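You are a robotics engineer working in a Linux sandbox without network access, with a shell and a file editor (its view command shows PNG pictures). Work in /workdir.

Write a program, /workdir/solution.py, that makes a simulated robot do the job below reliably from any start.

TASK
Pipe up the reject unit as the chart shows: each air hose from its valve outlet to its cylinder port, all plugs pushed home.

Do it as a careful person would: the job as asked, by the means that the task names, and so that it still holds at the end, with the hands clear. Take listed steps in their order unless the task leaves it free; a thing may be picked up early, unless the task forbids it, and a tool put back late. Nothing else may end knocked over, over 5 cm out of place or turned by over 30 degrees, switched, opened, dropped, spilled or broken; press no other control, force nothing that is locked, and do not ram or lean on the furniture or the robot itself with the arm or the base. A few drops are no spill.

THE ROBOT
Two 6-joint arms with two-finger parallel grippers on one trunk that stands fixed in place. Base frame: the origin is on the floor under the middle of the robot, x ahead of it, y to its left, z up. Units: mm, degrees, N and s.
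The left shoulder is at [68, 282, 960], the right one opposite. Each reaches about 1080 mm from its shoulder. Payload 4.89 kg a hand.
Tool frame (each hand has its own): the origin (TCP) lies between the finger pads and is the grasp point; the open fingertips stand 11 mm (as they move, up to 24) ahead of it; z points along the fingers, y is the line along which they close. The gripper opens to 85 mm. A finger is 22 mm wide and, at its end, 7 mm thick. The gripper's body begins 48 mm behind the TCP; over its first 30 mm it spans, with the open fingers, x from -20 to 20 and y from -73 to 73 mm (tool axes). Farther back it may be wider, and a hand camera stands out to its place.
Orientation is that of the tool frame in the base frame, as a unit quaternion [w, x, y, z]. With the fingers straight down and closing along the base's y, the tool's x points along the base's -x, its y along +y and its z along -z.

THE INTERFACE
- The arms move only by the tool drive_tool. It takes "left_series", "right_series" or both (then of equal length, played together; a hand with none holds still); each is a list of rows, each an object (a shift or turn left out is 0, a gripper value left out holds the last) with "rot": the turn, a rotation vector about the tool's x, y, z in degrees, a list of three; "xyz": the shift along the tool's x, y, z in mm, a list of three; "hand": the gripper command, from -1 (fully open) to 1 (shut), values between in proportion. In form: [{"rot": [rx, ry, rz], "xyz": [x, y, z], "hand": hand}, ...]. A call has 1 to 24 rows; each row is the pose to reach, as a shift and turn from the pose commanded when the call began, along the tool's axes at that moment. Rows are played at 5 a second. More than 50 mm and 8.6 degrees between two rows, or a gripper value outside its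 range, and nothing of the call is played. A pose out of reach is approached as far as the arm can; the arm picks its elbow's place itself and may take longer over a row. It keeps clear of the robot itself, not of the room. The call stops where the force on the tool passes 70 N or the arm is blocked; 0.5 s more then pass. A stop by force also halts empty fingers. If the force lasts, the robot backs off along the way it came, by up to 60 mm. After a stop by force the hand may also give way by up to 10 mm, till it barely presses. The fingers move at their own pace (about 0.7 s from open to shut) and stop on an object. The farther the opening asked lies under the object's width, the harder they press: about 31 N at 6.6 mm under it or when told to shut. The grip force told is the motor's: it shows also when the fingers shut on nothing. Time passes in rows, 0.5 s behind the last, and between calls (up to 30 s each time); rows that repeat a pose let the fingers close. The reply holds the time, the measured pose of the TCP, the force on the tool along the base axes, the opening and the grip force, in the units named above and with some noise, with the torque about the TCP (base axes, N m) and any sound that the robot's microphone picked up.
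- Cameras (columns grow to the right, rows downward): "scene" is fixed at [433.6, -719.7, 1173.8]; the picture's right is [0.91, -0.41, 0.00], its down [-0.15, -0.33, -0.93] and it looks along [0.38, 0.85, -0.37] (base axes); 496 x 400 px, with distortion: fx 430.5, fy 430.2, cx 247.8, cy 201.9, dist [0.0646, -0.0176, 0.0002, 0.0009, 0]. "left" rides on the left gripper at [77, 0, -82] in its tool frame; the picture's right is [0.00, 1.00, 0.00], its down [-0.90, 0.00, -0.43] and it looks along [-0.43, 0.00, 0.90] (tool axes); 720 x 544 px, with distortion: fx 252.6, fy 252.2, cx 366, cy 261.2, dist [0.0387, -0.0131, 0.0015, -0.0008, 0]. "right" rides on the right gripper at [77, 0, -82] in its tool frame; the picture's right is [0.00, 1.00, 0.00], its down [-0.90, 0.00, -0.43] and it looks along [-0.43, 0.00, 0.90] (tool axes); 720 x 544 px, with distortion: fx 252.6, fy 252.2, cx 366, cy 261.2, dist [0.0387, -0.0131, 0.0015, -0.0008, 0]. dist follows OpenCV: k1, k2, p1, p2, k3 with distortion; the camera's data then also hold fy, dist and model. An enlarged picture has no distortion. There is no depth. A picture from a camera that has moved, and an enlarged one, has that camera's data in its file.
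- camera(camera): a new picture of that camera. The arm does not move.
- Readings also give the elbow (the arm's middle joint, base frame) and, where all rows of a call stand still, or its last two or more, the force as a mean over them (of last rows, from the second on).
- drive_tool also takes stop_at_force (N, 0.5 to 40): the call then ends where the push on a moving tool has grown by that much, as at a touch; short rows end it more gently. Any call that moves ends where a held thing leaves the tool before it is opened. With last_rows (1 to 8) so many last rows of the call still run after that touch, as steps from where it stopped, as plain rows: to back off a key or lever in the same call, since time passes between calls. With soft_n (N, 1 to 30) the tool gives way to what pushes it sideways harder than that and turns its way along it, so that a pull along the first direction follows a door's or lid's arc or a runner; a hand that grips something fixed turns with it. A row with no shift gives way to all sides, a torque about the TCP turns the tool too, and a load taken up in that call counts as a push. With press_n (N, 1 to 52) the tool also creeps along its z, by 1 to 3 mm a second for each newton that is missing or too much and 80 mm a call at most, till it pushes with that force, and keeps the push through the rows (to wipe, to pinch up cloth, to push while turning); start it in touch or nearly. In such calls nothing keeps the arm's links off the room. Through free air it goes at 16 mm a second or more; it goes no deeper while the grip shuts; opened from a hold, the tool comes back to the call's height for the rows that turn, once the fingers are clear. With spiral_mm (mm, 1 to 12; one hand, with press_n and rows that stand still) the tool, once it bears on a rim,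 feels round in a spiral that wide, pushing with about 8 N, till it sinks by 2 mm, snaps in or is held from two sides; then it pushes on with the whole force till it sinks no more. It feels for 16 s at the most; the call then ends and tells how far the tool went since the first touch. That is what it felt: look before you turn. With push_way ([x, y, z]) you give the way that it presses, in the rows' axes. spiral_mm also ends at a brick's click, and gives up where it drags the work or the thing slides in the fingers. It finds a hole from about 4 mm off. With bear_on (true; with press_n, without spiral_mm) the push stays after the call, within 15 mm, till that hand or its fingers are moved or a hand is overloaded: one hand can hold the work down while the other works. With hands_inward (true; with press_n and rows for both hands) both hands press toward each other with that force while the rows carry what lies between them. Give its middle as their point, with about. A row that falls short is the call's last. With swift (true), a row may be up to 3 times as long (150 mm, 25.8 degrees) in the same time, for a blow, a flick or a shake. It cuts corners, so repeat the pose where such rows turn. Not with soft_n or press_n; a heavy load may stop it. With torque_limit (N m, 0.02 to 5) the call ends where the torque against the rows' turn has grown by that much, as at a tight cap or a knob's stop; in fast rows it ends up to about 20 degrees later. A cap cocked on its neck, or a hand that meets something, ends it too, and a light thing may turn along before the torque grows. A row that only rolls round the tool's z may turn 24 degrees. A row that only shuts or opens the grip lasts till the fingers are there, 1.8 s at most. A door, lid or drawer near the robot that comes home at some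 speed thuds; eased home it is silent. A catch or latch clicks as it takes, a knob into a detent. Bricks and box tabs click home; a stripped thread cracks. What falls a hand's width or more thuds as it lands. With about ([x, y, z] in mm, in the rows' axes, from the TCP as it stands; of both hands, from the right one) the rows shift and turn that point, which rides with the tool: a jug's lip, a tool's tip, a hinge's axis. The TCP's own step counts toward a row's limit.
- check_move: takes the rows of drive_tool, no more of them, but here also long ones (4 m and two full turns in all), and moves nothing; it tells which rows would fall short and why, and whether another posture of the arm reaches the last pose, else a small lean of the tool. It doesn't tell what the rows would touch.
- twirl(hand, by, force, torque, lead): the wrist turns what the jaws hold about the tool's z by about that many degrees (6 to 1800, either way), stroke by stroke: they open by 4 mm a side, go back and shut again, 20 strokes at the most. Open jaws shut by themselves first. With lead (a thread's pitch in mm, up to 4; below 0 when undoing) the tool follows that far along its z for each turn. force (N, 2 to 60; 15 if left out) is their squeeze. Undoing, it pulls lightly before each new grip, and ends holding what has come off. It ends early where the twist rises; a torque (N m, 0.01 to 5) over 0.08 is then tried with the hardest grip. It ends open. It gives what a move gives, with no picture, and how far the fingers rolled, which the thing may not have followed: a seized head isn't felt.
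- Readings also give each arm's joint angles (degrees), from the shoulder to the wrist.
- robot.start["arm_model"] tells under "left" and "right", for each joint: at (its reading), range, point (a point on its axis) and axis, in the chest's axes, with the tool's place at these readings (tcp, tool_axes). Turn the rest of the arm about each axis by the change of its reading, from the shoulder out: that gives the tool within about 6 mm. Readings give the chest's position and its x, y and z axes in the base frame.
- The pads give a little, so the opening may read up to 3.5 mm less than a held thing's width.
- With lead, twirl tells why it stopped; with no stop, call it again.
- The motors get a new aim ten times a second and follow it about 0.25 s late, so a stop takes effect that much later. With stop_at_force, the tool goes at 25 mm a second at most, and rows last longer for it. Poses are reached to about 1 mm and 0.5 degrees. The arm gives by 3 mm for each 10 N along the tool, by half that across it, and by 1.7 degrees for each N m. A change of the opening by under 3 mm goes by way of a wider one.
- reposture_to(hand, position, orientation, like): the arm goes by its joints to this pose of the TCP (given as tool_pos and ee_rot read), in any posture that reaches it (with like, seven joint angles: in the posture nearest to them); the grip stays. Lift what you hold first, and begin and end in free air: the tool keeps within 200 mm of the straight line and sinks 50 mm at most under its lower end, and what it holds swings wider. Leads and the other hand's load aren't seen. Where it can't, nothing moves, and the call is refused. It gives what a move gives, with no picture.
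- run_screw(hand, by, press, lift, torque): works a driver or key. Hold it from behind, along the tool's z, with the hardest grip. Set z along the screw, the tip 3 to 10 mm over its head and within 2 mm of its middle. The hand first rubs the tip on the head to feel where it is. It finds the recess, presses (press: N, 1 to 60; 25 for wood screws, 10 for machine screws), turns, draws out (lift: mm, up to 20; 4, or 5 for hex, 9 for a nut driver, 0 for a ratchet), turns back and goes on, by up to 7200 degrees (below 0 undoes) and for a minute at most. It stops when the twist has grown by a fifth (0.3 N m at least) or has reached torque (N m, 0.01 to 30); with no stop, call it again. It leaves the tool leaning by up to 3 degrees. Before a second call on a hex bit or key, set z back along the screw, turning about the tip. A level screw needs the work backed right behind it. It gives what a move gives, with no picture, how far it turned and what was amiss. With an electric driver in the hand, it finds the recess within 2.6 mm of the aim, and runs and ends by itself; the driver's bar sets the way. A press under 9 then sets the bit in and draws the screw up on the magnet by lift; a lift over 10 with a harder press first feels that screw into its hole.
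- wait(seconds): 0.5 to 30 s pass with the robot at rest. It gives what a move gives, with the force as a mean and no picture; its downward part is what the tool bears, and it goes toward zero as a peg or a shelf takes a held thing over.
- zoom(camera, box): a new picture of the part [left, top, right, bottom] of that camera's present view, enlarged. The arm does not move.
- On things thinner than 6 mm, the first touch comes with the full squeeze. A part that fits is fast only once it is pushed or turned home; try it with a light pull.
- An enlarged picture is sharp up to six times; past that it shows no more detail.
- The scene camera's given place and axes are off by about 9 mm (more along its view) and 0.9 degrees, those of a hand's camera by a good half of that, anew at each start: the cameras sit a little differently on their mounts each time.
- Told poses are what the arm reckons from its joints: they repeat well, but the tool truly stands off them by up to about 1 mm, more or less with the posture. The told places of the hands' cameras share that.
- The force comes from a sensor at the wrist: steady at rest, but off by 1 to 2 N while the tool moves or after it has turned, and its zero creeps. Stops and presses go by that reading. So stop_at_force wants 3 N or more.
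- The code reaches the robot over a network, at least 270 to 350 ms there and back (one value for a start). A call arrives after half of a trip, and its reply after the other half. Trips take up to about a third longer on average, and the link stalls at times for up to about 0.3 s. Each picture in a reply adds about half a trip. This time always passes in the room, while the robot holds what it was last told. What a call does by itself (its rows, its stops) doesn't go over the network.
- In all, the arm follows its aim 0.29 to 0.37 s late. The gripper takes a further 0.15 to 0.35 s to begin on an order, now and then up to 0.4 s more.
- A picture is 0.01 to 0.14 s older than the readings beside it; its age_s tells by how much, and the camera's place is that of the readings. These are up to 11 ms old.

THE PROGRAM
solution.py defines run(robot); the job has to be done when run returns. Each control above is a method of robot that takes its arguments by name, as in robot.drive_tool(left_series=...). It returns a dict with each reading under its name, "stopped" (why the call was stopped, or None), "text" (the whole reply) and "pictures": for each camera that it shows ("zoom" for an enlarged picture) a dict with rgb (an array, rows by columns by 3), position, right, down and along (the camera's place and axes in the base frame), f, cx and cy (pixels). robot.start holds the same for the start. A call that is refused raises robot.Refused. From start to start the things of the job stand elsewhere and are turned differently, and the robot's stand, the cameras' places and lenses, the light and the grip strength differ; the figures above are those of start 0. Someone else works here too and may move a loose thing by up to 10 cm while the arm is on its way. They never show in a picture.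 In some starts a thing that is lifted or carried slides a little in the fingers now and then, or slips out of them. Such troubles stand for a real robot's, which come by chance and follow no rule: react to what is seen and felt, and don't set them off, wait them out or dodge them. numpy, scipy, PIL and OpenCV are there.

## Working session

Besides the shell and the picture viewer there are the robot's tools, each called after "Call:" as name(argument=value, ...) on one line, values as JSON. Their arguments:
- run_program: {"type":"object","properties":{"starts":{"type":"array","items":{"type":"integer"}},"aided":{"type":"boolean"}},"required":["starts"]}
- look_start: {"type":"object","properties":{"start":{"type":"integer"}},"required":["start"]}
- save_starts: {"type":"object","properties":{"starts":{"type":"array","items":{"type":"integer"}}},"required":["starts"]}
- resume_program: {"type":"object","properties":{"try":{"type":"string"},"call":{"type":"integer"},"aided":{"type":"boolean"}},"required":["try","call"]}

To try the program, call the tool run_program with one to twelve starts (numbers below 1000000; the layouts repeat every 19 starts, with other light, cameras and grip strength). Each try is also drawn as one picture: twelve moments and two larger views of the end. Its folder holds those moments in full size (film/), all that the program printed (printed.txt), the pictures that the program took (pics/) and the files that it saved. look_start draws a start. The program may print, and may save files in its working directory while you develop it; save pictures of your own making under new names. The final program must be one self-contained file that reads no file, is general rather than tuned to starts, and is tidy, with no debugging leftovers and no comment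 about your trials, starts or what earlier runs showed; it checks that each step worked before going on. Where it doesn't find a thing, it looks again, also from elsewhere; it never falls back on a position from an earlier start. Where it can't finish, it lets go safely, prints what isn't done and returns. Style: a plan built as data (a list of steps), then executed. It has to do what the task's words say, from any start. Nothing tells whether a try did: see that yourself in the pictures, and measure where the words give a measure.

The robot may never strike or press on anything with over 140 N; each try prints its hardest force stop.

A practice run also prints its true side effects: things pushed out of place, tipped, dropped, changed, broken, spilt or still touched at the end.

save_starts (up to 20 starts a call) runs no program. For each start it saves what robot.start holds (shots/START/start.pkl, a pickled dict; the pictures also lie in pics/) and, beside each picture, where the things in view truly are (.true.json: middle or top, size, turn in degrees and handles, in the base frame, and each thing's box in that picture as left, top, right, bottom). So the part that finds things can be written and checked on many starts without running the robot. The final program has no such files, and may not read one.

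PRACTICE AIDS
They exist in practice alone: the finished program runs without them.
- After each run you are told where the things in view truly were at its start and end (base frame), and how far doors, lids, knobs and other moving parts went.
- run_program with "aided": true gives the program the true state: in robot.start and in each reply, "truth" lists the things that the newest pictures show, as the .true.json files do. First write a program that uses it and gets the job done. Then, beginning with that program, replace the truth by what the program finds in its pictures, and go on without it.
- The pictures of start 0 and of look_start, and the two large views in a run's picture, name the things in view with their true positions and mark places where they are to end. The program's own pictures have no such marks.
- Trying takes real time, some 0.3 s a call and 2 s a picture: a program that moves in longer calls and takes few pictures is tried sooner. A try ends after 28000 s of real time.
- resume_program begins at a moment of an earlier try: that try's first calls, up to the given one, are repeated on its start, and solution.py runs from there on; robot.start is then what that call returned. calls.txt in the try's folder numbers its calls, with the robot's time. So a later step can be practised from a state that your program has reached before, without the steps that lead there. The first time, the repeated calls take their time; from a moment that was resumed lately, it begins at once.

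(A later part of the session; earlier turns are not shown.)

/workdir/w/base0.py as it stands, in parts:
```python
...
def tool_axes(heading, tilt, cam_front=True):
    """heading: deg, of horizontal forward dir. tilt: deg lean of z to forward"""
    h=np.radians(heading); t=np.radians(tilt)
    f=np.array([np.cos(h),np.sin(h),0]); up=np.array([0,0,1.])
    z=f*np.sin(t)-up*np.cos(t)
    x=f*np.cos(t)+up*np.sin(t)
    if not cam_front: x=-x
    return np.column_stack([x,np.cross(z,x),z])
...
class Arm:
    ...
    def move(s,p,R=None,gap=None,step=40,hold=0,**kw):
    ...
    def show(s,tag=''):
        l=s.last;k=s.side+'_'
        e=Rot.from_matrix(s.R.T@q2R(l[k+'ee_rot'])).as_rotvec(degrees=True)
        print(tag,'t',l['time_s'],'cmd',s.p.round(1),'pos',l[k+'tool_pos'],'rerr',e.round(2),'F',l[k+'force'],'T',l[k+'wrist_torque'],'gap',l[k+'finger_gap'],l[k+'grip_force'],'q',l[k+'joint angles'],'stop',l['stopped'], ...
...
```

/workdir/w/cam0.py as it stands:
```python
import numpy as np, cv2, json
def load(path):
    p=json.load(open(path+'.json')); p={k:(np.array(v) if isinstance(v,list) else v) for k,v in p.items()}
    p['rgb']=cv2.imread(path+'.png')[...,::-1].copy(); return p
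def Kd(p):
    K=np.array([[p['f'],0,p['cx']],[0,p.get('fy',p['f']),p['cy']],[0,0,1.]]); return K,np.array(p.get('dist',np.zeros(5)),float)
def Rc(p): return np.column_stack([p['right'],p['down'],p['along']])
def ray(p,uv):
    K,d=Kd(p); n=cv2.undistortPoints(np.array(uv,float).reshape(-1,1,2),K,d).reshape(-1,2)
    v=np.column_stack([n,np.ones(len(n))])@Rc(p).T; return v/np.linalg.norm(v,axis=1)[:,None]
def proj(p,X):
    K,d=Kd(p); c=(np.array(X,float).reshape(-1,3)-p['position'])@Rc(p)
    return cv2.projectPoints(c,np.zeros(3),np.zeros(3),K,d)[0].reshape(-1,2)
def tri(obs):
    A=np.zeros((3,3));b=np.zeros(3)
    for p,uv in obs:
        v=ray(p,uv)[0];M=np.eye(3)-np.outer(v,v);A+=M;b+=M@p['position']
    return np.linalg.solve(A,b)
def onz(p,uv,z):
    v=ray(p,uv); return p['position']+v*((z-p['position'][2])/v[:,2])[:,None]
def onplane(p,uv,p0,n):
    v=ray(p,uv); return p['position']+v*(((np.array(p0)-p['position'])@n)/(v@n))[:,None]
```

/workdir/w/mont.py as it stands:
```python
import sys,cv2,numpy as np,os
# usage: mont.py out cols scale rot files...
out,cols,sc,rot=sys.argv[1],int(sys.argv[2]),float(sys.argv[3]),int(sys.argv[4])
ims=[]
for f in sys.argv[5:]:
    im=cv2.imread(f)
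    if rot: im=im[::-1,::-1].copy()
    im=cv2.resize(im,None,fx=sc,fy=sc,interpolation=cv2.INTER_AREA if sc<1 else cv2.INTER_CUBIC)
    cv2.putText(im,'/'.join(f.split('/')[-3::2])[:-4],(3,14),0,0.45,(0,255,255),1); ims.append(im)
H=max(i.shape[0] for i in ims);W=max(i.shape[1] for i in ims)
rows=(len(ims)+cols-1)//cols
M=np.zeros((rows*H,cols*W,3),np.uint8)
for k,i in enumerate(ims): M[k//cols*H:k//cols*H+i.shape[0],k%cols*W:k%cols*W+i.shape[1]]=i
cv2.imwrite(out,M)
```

View /workdir/w/m.png

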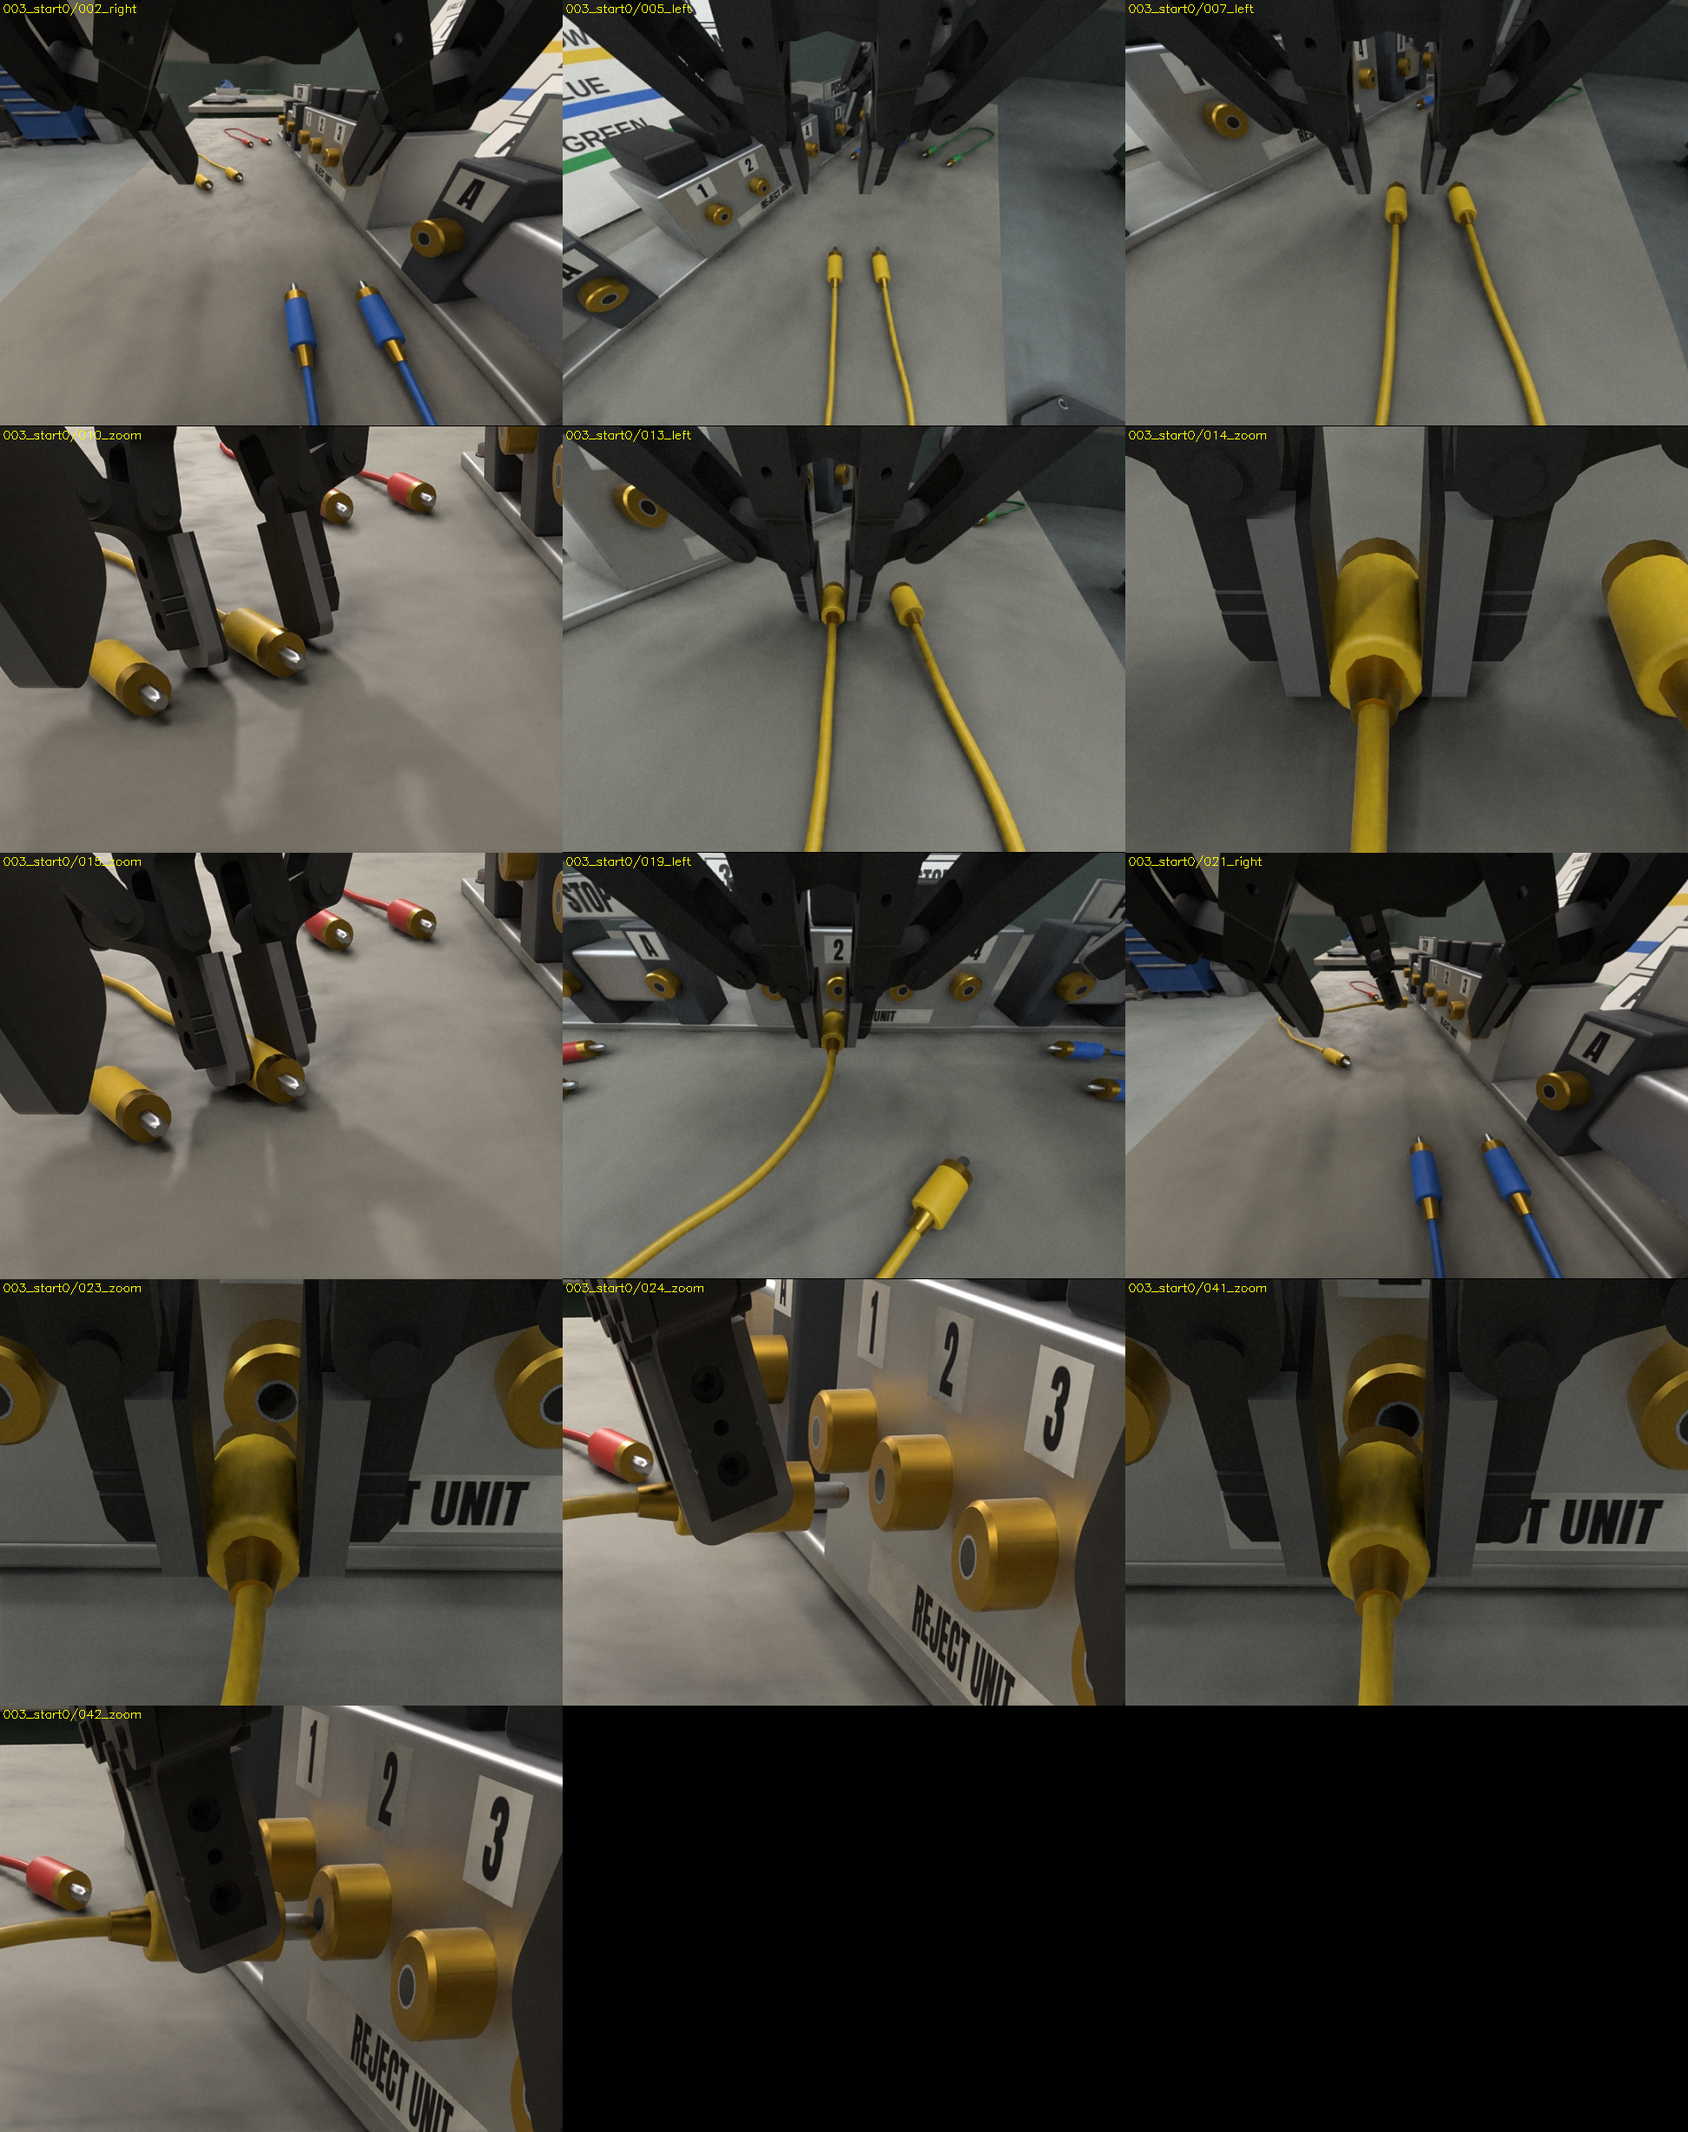

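```bash
cd /workdir; cat runs/003_start0/calls.txt | tr '\n' ';'; cat >> w/base0.py <<'EOF'
def zoomat(robot,cam,pic,X,half):
    u,v=proj(pic,X)[0]; H,W=pic['rgb'].shape[:2]
    hw=half; hh=half*H/W
    u=np.clip(u,hw,W-hw); v=np.clip(v,hh,H-hh)
    return robot.zoom(camera=cam,box=[int(u-hw),int(v-hh),int(u+hw),int(v+hh)])
def extra(r): print([l for l in r['text'].split('\n') if not l.startswith(('left_','right_','chest','time','left joints','right joints'))],[k for k in r if not k.startswith(('left_','right_','chest','time'))])
EOF
cat w/base0.py w/cam0.py > solution.py; cat >> solution.py <<'EOF'
def run(robot):
    a=Arm(robot,'left'); a.show()
    rp=robot.camera(camera='right')['pictures']['right']
    lp=robot.camera(camera='left')['pictures']['left']
    port=np.array([863.8,76.2,785]); n=np.array([1,0.005,0])
    def look():
        zoomat(robot,'left',lp,port-n*40,90)
        r=zoomat(robot,'right',rp,port-n*10,60)
        print([t for t in r['truth'] if 'yellow hose' in t['name']])
    r=a.move(a.p+n*10,step=2,stop_at_force=4); a.show('touch'); extra(r)
    r=a.move(a.p,hold=2,press_n=20,spiral_mm=5,push_way=(a.R.T@n).tolist()); a.show('spiral'); extra(r)
    look()
    p=a.p.copy()
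    for d in [0,2,4,6,8,0,-1,-2,-3,-4,0]:
        r=a.move(p+n*d,hold=3); a.show('in %.1f'%d); extra(r)
    look()
    r=a.move(p,gap=28); a.show('open'); extra(r)
    look()
    r=a.move(p-a.R[:,2]*60); a.show('up'); extra(r)
    robot.camera(camera='left')
    r=zoomat(robot,'right',rp,port-n*10,60)
EOF
```

```text
1 3.3 s drive_tool;2 3.6 s camera;3 6.9 s drive_tool;4 7.3 s camera;5 9.1 s drive_tool;6 9.5 s camera;7 13.4 s drive_tool;8 13.8 s zoom;9 15.3 s drive_tool;10 17.1 s drive_tool;11 17.5 s camera;12 18.0 s zoom;13 18.6 s zoom;14 20.2 s drive_tool;15 23.2 s drive_tool;16 23.6 s camera;17 24.1 s camera;18 25.9 s drive_tool;19 26.2 s zoom;20 26.9 s zoom;21 28.8 s drive_tool;22 30.6 s drive_tool;23 32.4 s drive_tool;24 34.2 s drive_tool;25 35.9 s drive_tool;26 37.7 s drive_tool;27 39.5 s drive_tool;28 41.3 s drive_tool;29 43.1 s drive_tool;30 44.9 s drive_tool;31 46.7 s drive_tool;32 48.5 s drive_tool;33 48.8 s zoom;34 49.4 s zoom;
```

Call:
resume_program(try="runs/003_start0", call=18, aided=true)

```text
start 0: the program ran to its end; ended at 63 s after 25 calls; force stops 0; side effects: none; picture: runs/004_start0/film.png
truly, at the start (base frame, mm): red air hose middle [779.0, 389.0, 743.0]; red hose plug middle [794.0, 274.0, 747.0], turned -162.0 degrees; red hose plug middle [836.0, 288.0, 747.0], turned -162.0 degrees; yellow air hose middle [689.0, 189.0, 743.0]; yellow hose plug middle [725.0, 79.0, 747.0], turned -151.0 degrees; yellow hose plug middle [763.0, 100.0, 747.0], turned -151.0 degrees; blue air hose middle [807.0, -234.0, 743.0]; blue hose plug middle [798.0, -118.0, 747.0], turned -7.0 degrees; blue hose plug middle [842.0, -123.0, 747.0], turned -7.0 degrees; green air hose middle [673.0, -290.0, 743.0]; green hose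 plug middle [689.0, -175.0, 747.0], turned -19.0 degrees; green hose plug middle [731.0, -190.0, 747.0], turned -19.0 degrees
truly, at the end (base frame, mm): red air hose middle [779.0, 389.0, 743.0]; red hose plug middle [794.0, 274.0, 747.0], turned -162.0 degrees; red hose plug middle [836.0, 288.0, 747.0], turned -162.0 degrees; yellow air hose middle [724.0, 45.0, 754.0]; yellow hose plug middle [797.0, -67.0, 747.0], turned -133.0 degrees; yellow hose plug middle [849.0, 75.0, 788.0], turned -90.0 degrees; blue air hose middle [807.0, -234.0, 743.0]; blue hose plug middle [798.0, -118.0, 747.0], turned -7.0 degrees; blue hose plug middle [842.0, -123.0, 747.0], turned -7.0 degrees; green air hose middle [673.0, -290.0, 743.0]; green hose plug middle [689.0, -175.0, 747.0], turned -19.0 degrees; green hose plug middle [731.0, -190.0, 747.0], turned -19.0 degrees; hose chart middle [1110.0, 71.0, 873.0], turned -94.0 degrees
.8, 0.0, 66.9, 137.5, 94.1, 15.3] stop None []
[] ['stopped', 'text', "left joints allow a turn about the tool's z of", 'truth', 'pictures']
in -2.0 t 51.2 cmd [838.4  74.9 808.7] pos [840.6, 75.2, 808.1] rerr [ 0.   -0.24  0.  ] F [6.8, -1.2, -3.5] T [-0.02, -0.01, -0.04] gap 14.0 30.7 q [16.0, 53.8, 0.0, 67.1, 137.7, 94.1, 15.4] stop None []
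[] ['stopped', 'text', "left joints allow a turn about the tool's z of", 'truth', 'pictures']
in -3.0 t 53.0 cmd [837.4  74.9 808.7] pos [840.3, 75.2, 808.2] rerr [ 0.13 -0.36  0.1 ] F [9.3, -2.6, -4.0] T [0.0, -0.02, -0.06] gap 14.0 30.0 q [16.0, 53.7, 0.0, 67.3, 138.0, 94.1, 15.3] stop None []
[] ['stopped', 'text', "left joints allow a turn about the tool's z of", 'truth', 'pictures']
in -4.0 t 54.7 cmd [836.4  74.9 808.7] pos [839.8, 75.1, 808.0] rerr [ 0.   -0.47  0.  ] F [8.9, -1.0, -2.4] T [0.07, -0.12, 0.0] gap 14.0 30.9 q [16.0, 53.6, 0.0, 67.4, 138.2, 94.3, 15.4] stop None []
[] ['stopped', 'text', "left joints allow a turn about the tool's z of", 'truth', 'pictures']
in 0.0 t 56.5 cmd [840.4  74.9 808.7] pos [840.0, 75.1, 808.3] rerr [-0.11  0.11  0.02] F [-2.8, 0.9, 0.4] T [0.05, 0.02, 0.05] gap 14.0 31.5 q [16.0, 53.8, 0.0, 66.8, 137.1, 94.2, 15.5] stop None []
[] ['stopped', 'text', "left joints allow a turn about the tool's z of", 'truth', 'pictures']
[{'name': 'yellow hose plug', 'centre': [797.0, -67.0, 747.0], 'size': [14.0, 14.0, 46.0], 'yaw': -133.0, 'tilt': 90, 'foot_top_z': [739.0, 755.0]}, {'name': 'yellow hose plug', 'centre': [849.0, 75.0, 788.0], 'size': [14.0, 14.0, 46.0], 'yaw': -90.0, 'tilt': 90, 'foot_top_z': [781.0, 795.0]}]
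open t 59.2 cmd [840.4  74.9 808.7] pos [840.8, 74.6, 808.4] rerr [-0.11  0.11  0.02] F [-0.1, -0.2, -0.1] T [0.02, -0.02, 0.0] gap 27.7 0.0 q [16.0, 53.9, 0.0, 66.6, 137.0, 94.2, 15.5] stop None []
[] ['stopped', 'text', "left joints allow a turn about the tool's z of", 'truth', 'pictures']
[{'name': 'yellow hose plug', 'centre': [797.0, -67.0, 747.0], 'size': [14.0, 14.0, 46.0], 'yaw': -133.0, 'tilt': 90, 'foot_top_z': [739.0, 755.0]}, {'name': 'yellow hose plug', 'centre': [849.0, 75.0, 788.0], 'size': [14.0, 14.0, 46.0], 'yaw': -90.0, 'tilt': 90, 'foot_top_z': [781.0, 795.0]}]
up t 61.7 cmd [822.7  75.5 866. ] pos [822.8, 75.7, 865.8] rerr [-0.11 -0.    0.02] F [0.3, -0.5, -0.3] T [0.08, 0.02, 0.01] gap 27.7 0.0 q [16.3, 47.7, 0.0, 69.2, 133.4, 94.3, 15.7] stop None []
[] ['stopped', 'text', "left joints allow a turn about the tool's z of", 'truth', 'pictures']
```

```bash
cd /workdir; d=$(ls -d runs/* | tail -1); cut -c1-700 $d/printed.txt;  python3 w/mont.py w/m.png 3 0.7 1 $(ls $d/pics/*.png | tail -n 8)
```

```text
 t 25.9 cmd [823.7  78.3 805.6] pos [823.7, 78.3, 805.6] rerr [0. 0. 0.] F [-0.7, 2.4, 1.2] T [-0.29, -0.01, -0.08] gap 14.0 30.9 q [16.5, 51.7, 0.0, 72.9, 143.7, 95.5, 15.9] stop None []
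touch t 29.3 cmd [830.1  78.1 804.9] pos [830.1, 78.1, 804.9] rerr [0. 0. 0.] F [-1.0, -0.1, -0.5] T [0.01, 0.05, 0.01] gap 14.0 30.7 q [16.4, 52.4, 0.0, 71.6, 143.0, 95.4, 15.8] stop stopped in row 6 (left hand): the force on the tool changed by as much as was asked; the commanded pose now lies on the row's line, as far along as the tool got []
["stopped in row 6 (left hand): the force on the tool changed by as much as was asked; the commanded pose now lies on the row's line, as far along as the tool got"] ['stopped', 'text', "left joints allow a turn about the tool's z of", 'stopped in row 6 (left hand)', 'truth', 'pictures']
spiral t 35.9 cmd [840.4  74.9 808.7] pos [840.4, 74.9, 808.7] rerr [0. 0. 0.] F [-2.6, -1.1, -0.8] T [0.04, 0.04, 0.0] gap 14.0 31.0 q [16.0, 53.8, 0.0, 66.8, 137.2, 94.1, 15.4] stop stopped in row 3 (left hand): it sank and bears again, or is held from two sides; the commanded pose is now the measured one []
['the left tool went since the first touch: [10.2, -3.0, 3.5]', 'heard: snap', 'stopped in row 3 (left hand): it sank and bears again, or is held from two sides; the commanded pose is now the measured one'] ['stopped', 'text', "left joints allow a turn about the tool's z of", 'the left tool went since the first touch', 'heard', 'stopped in row 3 (left hand)', 'truth', 'pictures']
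[{'name': 'yellow hose plug', 'centre': [793.0, -62.0, 747.0], 'size': [14.0, 14.0, 46.0], 'yaw': -135.0, 'tilt': 90, 'foot_top_z': [739.0, 755.0]}, {'name': 'yellow hose plug', 'centre': [850.0, 75.0, 788.0], 'size': [14.0, 14.0, 46.0], 'yaw': -90.0, 'tilt': 89, 'foot_top_z': [781.0, 796.0]}]
in 0.0 t 38.8 cmd [840.4  74.9 808.7] pos [840.4, 74.9, 808.7] rerr [-0.11 -0.    0.02] F [-1.1, -0.4, -1.0] T [0.06, 0.0, 0.03] gap 14.0 30.9 q [16.0, 53.8, 0.0, 66.8, 137.2, 94.2, 15.4] stop None []
[] ['stopped', 'text', "left joints allow a turn about the tool's z of", 'truth', 'pictures']
in 2.0 t 40.5 cmd [842.4  74.9 808.7] pos [840.5, 74.9, 808.8] rerr [-0.11  0.23  0.02] F [-7.6, 0.7, 0.6] T [0.03, 0.06, 0.02] gap 14.0 30.5 q [16.0, 53.9, 0.0, 66.5, 136.8, 94.1, 15.4] stop None []
[] ['stopped', 'text', "left joints allow a turn about the tool's z of", 'truth', 'pictures']
in 4.0 t 42.3 cmd [844.4  74.9 808.7] pos [840.7, 74.9, 808.8] rerr [-0.23  0.58  0.03] F [-15.0, 1.9, 1.6] T [0.04, 0.15, 0.04] gap 14.0 30.7 q [16.0, 54.0, 0.0, 66.1, 136.2, 94.1, 15.4] stop None []
[] ['stopped', 'text', "left joints allow a turn about the tool's z of", 'truth', 'pictures']
in 6.0 t 44.1 cmd [846.4  74.9 808.7] pos [840.8, 74.8, 808.6] rerr [-0.23  0.7   0.03] F [-17.7, 3.0, 1.5] T [0.09, 0.23, 0.06] gap 14.0 31.0 q [16.0, 54.1, 0.0, 65.9, 135.9, 94.1, 15.4] stop None []
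[] ['stopped', 'text', "left joints allow a turn about the tool's z of", 'truth', 'pictures']
in 8.0 t 45.9 cmd [848.4  74.9 808.7] pos [841.3, 75.1, 808.4] rerr [-0.23  1.15  0.03] F [-24.1, 3.7, 2.7] T [0.14, 0.41, 0.06] gap 14.0 30.6 q [15.9, 54.3, 0.0, 65.4, 135.1, 94.0, 15.4] stop None []
[] ['stopped', 'text', "left joints allow a turn about the tool's z of", 'truth', 'pictures']
in 0.0 t 47.6 cmd [840.4  74.9 808.7] pos [840.8, 75.2, 808.0] rerr [-0.11  0.11  0.02] F [-1.3, -0.1, -1.3] T [0.06, 0.07, 0.0] gap 14.0 30.3 q [16.0, 53.9, 0.0, 66.6, 137.1, 94.1, 15.4] stop None []
[] ['stopped', 'text', "left joints allow a turn about the tool's z of", 'truth', 'pictures']
in -1.0 t 49.4 cmd [839.4  74.9 808.7] pos [840.7, 75.2, 808.2] rerr [0.02 0.   0.11] F [2.4, -1.2, -1.2] T [-0.03, 0.03, -0.05] gap 14.0 31.0 q [16.0, 53.8, 0.0, 66.9, 137.5, 94.1, 15.3] stop None []
[] ['stopped', 'text', "left joints allow a turn about the tool's z of", 'truth', 'pictures']
in -2.0 t 51.2 cmd [838.4  74.9 808.7] pos [840.6, 75.2, 808.1] rerr [ 0.   -0.24  0.  ] F [6.8, -1.2, -3.5] T [-0.02, -0.01, -0.04] gap 14.0 30.7 q [16.0, 53.8, 0.0, 67.1, 137.7, 94.1, 15.4] stop None []
[] ['stopped', 'text', "left joints allow a turn about the tool's z of", 'truth', 'pictures']
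in -3.0 t 53.0 cmd [837.4  74.9 808.7] pos [840.3, 75.2, 808.2] rerr [ 0.13 -0.36  0.1 ] F [9.3, -2.6, -4.0] T [0.0, -0.02, -0.06] gap 14.0 30.0 q [16.0, 53.7, 0.0, 67.3, 138.0, 94.1, 15.3] stop None []
[] ['stopped', 'text', "left joints allow a turn about the tool's z of", 'truth', 'pictures']
in -4.0 t 54.7 cmd [836.4  74.9 808.7] pos [839.8, 75.1, 808.0] rerr [ 0.   -0.47  0.  ] F [8.9, -1.0, -2.4] T [0.07, -0.12, 0.0] gap 14.0 30.9 q [16.0, 53.6, 0.0, 67.4, 138.2, 94.3, 15.4] stop None []
[] ['stopped', 'text', "left joints allow a turn about the tool's z of", 'truth', 'pictures']
in 0.0 t 56.5 cmd [840.4  74.9 808.7] pos [840.0, 75.1, 808.3] rerr [-0.11  0.11  0.02] F [-2.8, 0.9, 0.4] T [0.05, 0.02, 0.05] gap 14.0 31.5 q [16.0, 53.8, 0.0, 66.8, 137.1, 94.2, 15.5] stop None []
[] ['stopped', 'text', "left joints allow a turn about the tool's z of", 'truth', 'pictures']
[{'name': 'yellow hose plug', 'centre': [797.0, -67.0, 747.0], 'size': [14.0, 14.0, 46.0], 'yaw': -133.0, 'tilt': 90, 'foot_top_z': [739.0, 755.0]}, {'name': 'yellow hose plug', 'centre': [849.0, 75.0, 788.0], 'size': [14.0, 14.0, 46.0], 'yaw': -90.0, 'tilt': 90, 'foot_top_z': [781.0, 795.0]}]
open t 59.2 cmd [840.4  74.9 808.7] pos [840.8, 74.6, 808.4] rerr [-0.11  0.11  0.02] F [-0.1, -0.2, -0.1] T [0.02, -0.02, 0.0] gap 27.7 0.0 q [16.0, 53.9, 0.0, 66.6, 137.0, 94.2, 15.5] stop None []
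[] ['stopped', 'text', "left joints allow a turn about the tool's z of", 'truth', 'pictures']
[{'name': 'yellow hose plug', 'centre': [797.0, -67.0, 747.0], 'size': [14.0, 14.0, 46.0], 'yaw': -133.0, 'tilt': 90, 'foot_top_z': [739.0, 755.0]}, {'name': 'yellow hose plug', 'centre': [849.0, 75.0, 788.0], 'size': [14.0, 14.0, 46.0], 'yaw': -90.0, 'tilt': 90, 'foot_top_z': [781.0, 795.0]}]
up t 61.7 cmd [822.7  75.5 866. ] pos [822.8, 75.7, 865.8] rerr [-0.11 -0.    0.02] F [0.3, -0.5, -0.3] T [0.08, 0.02, 0.01] gap 27.7 0.0 q [16.3, 47.7, 0.0, 69.2, 133.4, 94.3, 15.7] stop None []
[] ['stopped', 'text', "left joints allow a turn about the tool's z of", 'truth', 'pictures']
```

View /workdir/w/m.png

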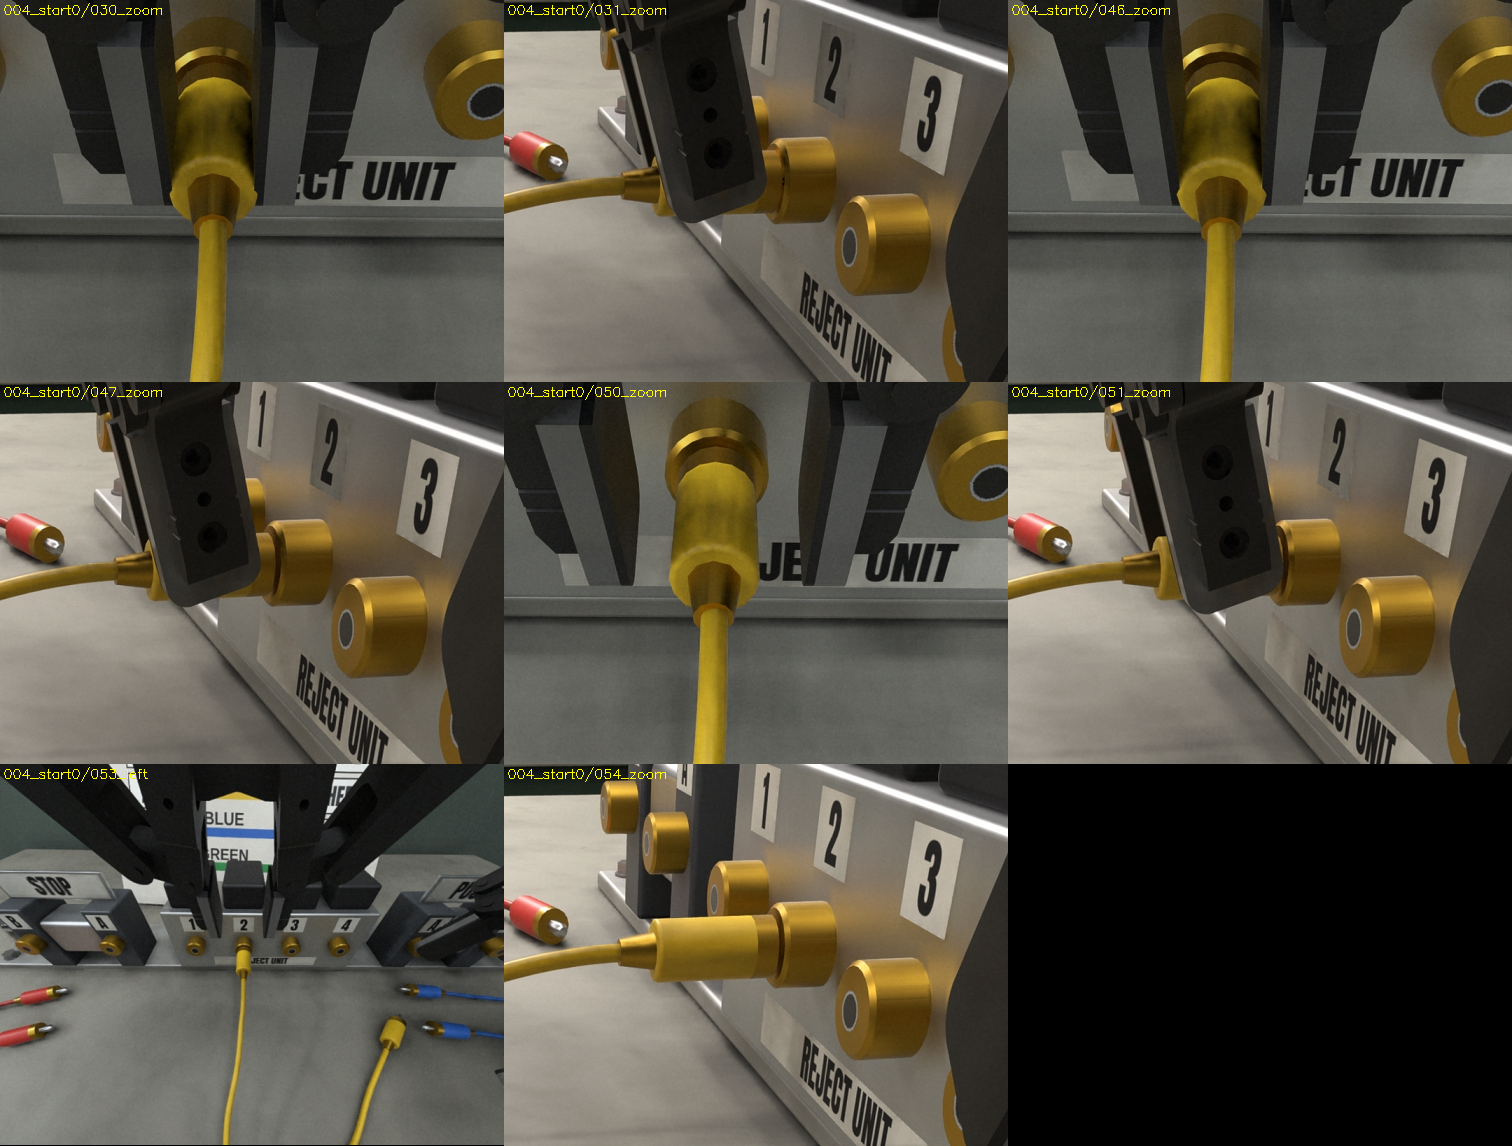

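```bash
cd /workdir; cat >> w/base0.py <<'EOF'
import builtins
def print(*a,**k):
    with open('log.txt','a') as f: builtins.print(*a,file=f,**k)
EOF
cat w/base0.py w/cam0.py > solution.py; cat >> solution.py <<'EOF'
def run(robot):
    a=Arm(robot,'left'); b=Arm(robot,'right')
    b.move([700,-170,1000],tool_axes(80,0,False),hold=1)
    def look(tag):
        r=robot.zoom(camera='scene',box=[110,100,360,300])
        print(tag,r['time_s'],r['left_force'],[(t['centre'],t['yaw']+90,t['tilt']) for t in r['truth'] if 'yellow hose' in t['name']])
    p=a.p.copy(); R=a.R.copy()
    look('0')
    a.move(p+[0,0,40],step=5); look('40')
    a.move(p+[0,0,100],step=10); look('100')
    a.move(p+[0,0,170],step=10); look('170')
    robot.wait(seconds=5); look('170w')
    a.move(p+[0,0,250],step=10); look('250')
    a.move([760,60,p[2]+250],tool_axes(0,20,False),step=10); look('250 turned')
    robot.wait(seconds=5); look('w')
    a.move([760,60,p[2]+150],step=10); look('150')
    a.move([760,60,p[2]+40],step=10); look('40')
    a.move([760,160,p[2]+40],step=4); look('left slow')
    a.move([760,60,p[2]+40],step=40); look('right fast')
    a.move([800,60,p[2]+40],step=4); look('fwd')
    a.move([800,260,p[2]+40],step=20); look('left')
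    robot.wait(seconds=20); look('w')
    a.move([700,260,p[2]+40],step=10); look('back')
EOF
```

```text
(no output)
```

Call:
resume_program(try="runs/003_start0", call=10, aided=true)

```text
start 0: the program crashed; ended at 20 s after 2 calls; force stops 0; side effects: yellow hose b is still touched; picture: runs/005_start0/film.png
truly, at the start (base frame, mm): red air hose middle [779.0, 389.0, 743.0]; red hose plug middle [794.0, 274.0, 747.0], turned -162.0 degrees; red hose plug middle [836.0, 288.0, 747.0], turned -162.0 degrees; yellow air hose middle [689.0, 189.0, 743.0]; yellow hose plug middle [725.0, 79.0, 747.0], turned -151.0 degrees; yellow hose plug middle [763.0, 100.0, 747.0], turned -151.0 degrees; blue air hose middle [807.0, -234.0, 743.0]; blue hose plug middle [798.0, -118.0, 747.0], turned -7.0 degrees; blue hose plug middle [842.0, -123.0, 747.0], turned -7.0 degrees; green air hose middle [673.0, -290.0, 743.0]; green hose plug middle [689.0, -175.0, 747.0], turned -19.0 degrees; green hose plug middle [731.0, -190.0, 747.0], turned -19.0 degrees
truly, at the end (base frame, mm): red air hose middle [779.0, 389.0, 743.0]; red hose plug middle [794.0, 274.0, 747.0], turned -162.0 degrees; red hose plug middle [836.0, 288.0, 747.0], turned -162.0 degrees; yellow air hose middle [689.0, 189.0, 743.0]; yellow hose plug middle [725.0, 79.0, 747.0], turned -151.0 degrees; yellow hose plug middle [763.0, 100.0, 747.0], turned -151.0 degrees; blue air hose middle [807.0, -234.0, 743.0]; blue hose plug middle [798.0, -118.0, 747.0], turned -7.0 degrees; blue hose plug middle [842.0, -123.0, 747.0], turned -7.0 degrees; green air hose middle [673.0, -290.0, 743.0]; green hose plug middle [689.0, -175.0, 747.0], turned -19.0 degrees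; green hose plug middle [731.0, -190.0, 747.0], turned -19.0 degrees; hose chart middle [1110.0, 71.0, 873.0], turned -94.0 degrees
Traceback (most recent call last):
  File "solution.py", line 83, in run
    look('0')
    ~~~~^^^^^
  File "solution.py", line 81, in look
    print(tag,r['time_s'],r['left_force'],[(t['centre'],t['yaw']+90,t['tilt']) for t in r['truth'] if 'yellow hose' in t['name']])
              ~^^^^^^^^^^
KeyError: 'time_s'
```

```bash
cd /workdir; d=$(ls -d runs/* | tail -1); cut -c1-700 $d/log.txt;  python3 w/mont.py w/m.png 4 0.9 0 $(ls $d/pics/*.png | tail -n 16)
```

```text
cut: runs/005_start0/log.txt: No such file or directory
```

View /workdir/w/m.png

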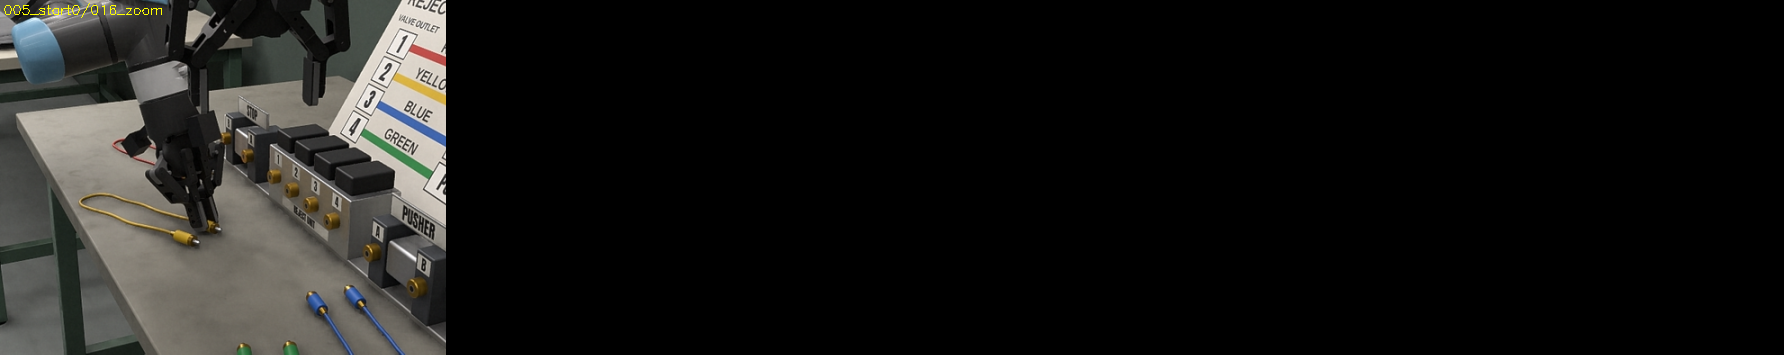

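```bash
cd /workdir; sed -i "s/r\['time_s'\],r\['left_force'\]/a.last['time_s'],a.last['left_force']/; /b.move(\[700,-170/d" solution.py
```

```text
(no output)
```

Call:
resume_program(try="runs/003_start0", call=10, aided=true)

```text
start 0: the program ran to its end; ended at 96 s after 32 calls; force stops 0; side effects: yellow hose b is still touched; picture: runs/006_start0/film.png
truly, at the start (base frame, mm): red air hose middle [779.0, 389.0, 743.0]; red hose plug middle [794.0, 274.0, 747.0], turned -162.0 degrees; red hose plug middle [836.0, 288.0, 747.0], turned -162.0 degrees; yellow air hose middle [689.0, 189.0, 743.0]; yellow hose plug middle [725.0, 79.0, 747.0], turned -151.0 degrees; yellow hose plug middle [763.0, 100.0, 747.0], turned -151.0 degrees; blue air hose middle [807.0, -234.0, 743.0]; blue hose plug middle [798.0, -118.0, 747.0], turned -7.0 degrees; blue hose plug middle [842.0, -123.0, 747.0], turned -7.0 degrees; green air hose middle [673.0, -290.0, 743.0]; green hose plug middle [689.0, -175.0, 747.0], turned -19.0 degrees; green hose plug middle [731.0, -190.0, 747.0], turned -19.0 degrees
truly, at the end (base frame, mm): red air hose middle [779.0, 389.0, 743.0]; red hose plug middle [794.0, 274.0, 747.0], turned -162.0 degrees; red hose plug middle [836.0, 288.0, 747.0], turned -162.0 degrees; yellow air hose middle [674.0, 138.0, 753.0]; yellow hose plug middle [809.0, 18.0, 747.0], turned -129.0 degrees; yellow hose plug middle [710.0, 260.0, 788.0], turned -89.0 degrees; blue air hose middle [807.0, -234.0, 743.0]; blue hose plug middle [798.0, -118.0, 747.0], turned -7.0 degrees; blue hose plug middle [842.0, -123.0, 747.0], turned -7.0 degrees; green air hose middle [673.0, -290.0, 743.0]; green hose plug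 middle [689.0, -175.0, 747.0], turned -19.0 degrees; green hose plug middle [731.0, -190.0, 747.0], turned -19.0 degrees; hose chart middle [1110.0, 71.0, 873.0], turned -94.0 degrees
```

```bash
cd /workdir; d=$(ls -d runs/* | tail -1); cut -c1-700 $d/log.txt;  python3 w/mont.py w/m.png 4 0.9 0 $(ls $d/pics/*.png | tail -n 16)
```

```text
0 17.1 [0.2, -0.2, 0.5] [([725.0, 79.0, 747.0], -61.0, 90), ([763.0, 100.0, 747.0], -61.0, 90)]
40 20.2 [-0.1, -0.4, -0.8] [([724.0, 78.0, 747.0], -61.0, 90), ([763.0, 100.0, 787.0], -61.0, 90)]
100 23.2 [0.5, 0.0, -0.4] [([741.0, 67.0, 747.0], -73.0, 90), ([763.0, 100.0, 847.0], -61.0, 90)]
170 26.1 [0.1, 0.2, -0.7] [([749.0, 57.0, 747.0], -69.0, 90), ([763.0, 99.0, 917.0], -61.0, 90)]
170w 26.1 [0.1, 0.2, -0.7] [([749.0, 57.0, 747.0], -68.0, 90), ([763.0, 99.0, 917.0], -61.0, 90)]
250 35.8 [0.1, -0.1, -0.9] [([749.0, 53.0, 751.0], 185.0, 70), ([762.0, 99.0, 997.0], -61.0, 90)]
250 turned 39.0 [-0.7, 2.5, 1.4] [([744.0, 41.0, 753.0], 237.0, 60), ([770.0, 60.0, 997.0], 0.0, 90)]
w 39.0 [-0.7, 2.5, 1.4] [([744.0, 41.0, 753.0], 238.0, 60), ([770.0, 60.0, 997.0], 0.0, 90)]
150 49.0 [-0.3, 2.2, 2.1] [([745.0, 42.0, 747.0], 2.0, 90), ([770.0, 60.0, 897.0], 0.0, 90)]
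40 53.0 [-0.1, 2.6, 1.1] [([777.0, 22.0, 747.0], 0.0, 90), ([771.0, 60.0, 787.0], 0.0, 90)]
left slow 60.6 [-0.7, 2.0, 1.4] [([780.0, 22.0, 747.0], -12.0, 90), ([770.0, 160.0, 787.0], 0.0, 91)]
right fast 62.8 [-0.1, 2.5, 1.1] [([780.0, 23.0, 747.0], -7.0, 90), ([770.0, 60.0, 787.0], 0.0, 91)]
fwd 66.4 [-0.3, 2.5, 1.2] [([800.0, 19.0, 747.0], 0.0, 90), ([811.0, 60.0, 787.0], 0.0, 91)]
left 70.1 [-0.4, 2.2, 1.3] [([810.0, 19.0, 747.0], -44.0, 90), ([810.0, 260.0, 788.0], 0.0, 90)]
w 70.1 [-0.4, 2.2, 1.3] [([810.0, 19.0, 747.0], -44.0, 90), ([810.0, 260.0, 788.0], 1.0, 90)]
back 95.2 [-0.1, 2.5, 1.7] [([809.0, 18.0, 747.0], -39.0, 90), ([710.0, 260.0, 788.0], 1.0, 90)]
```

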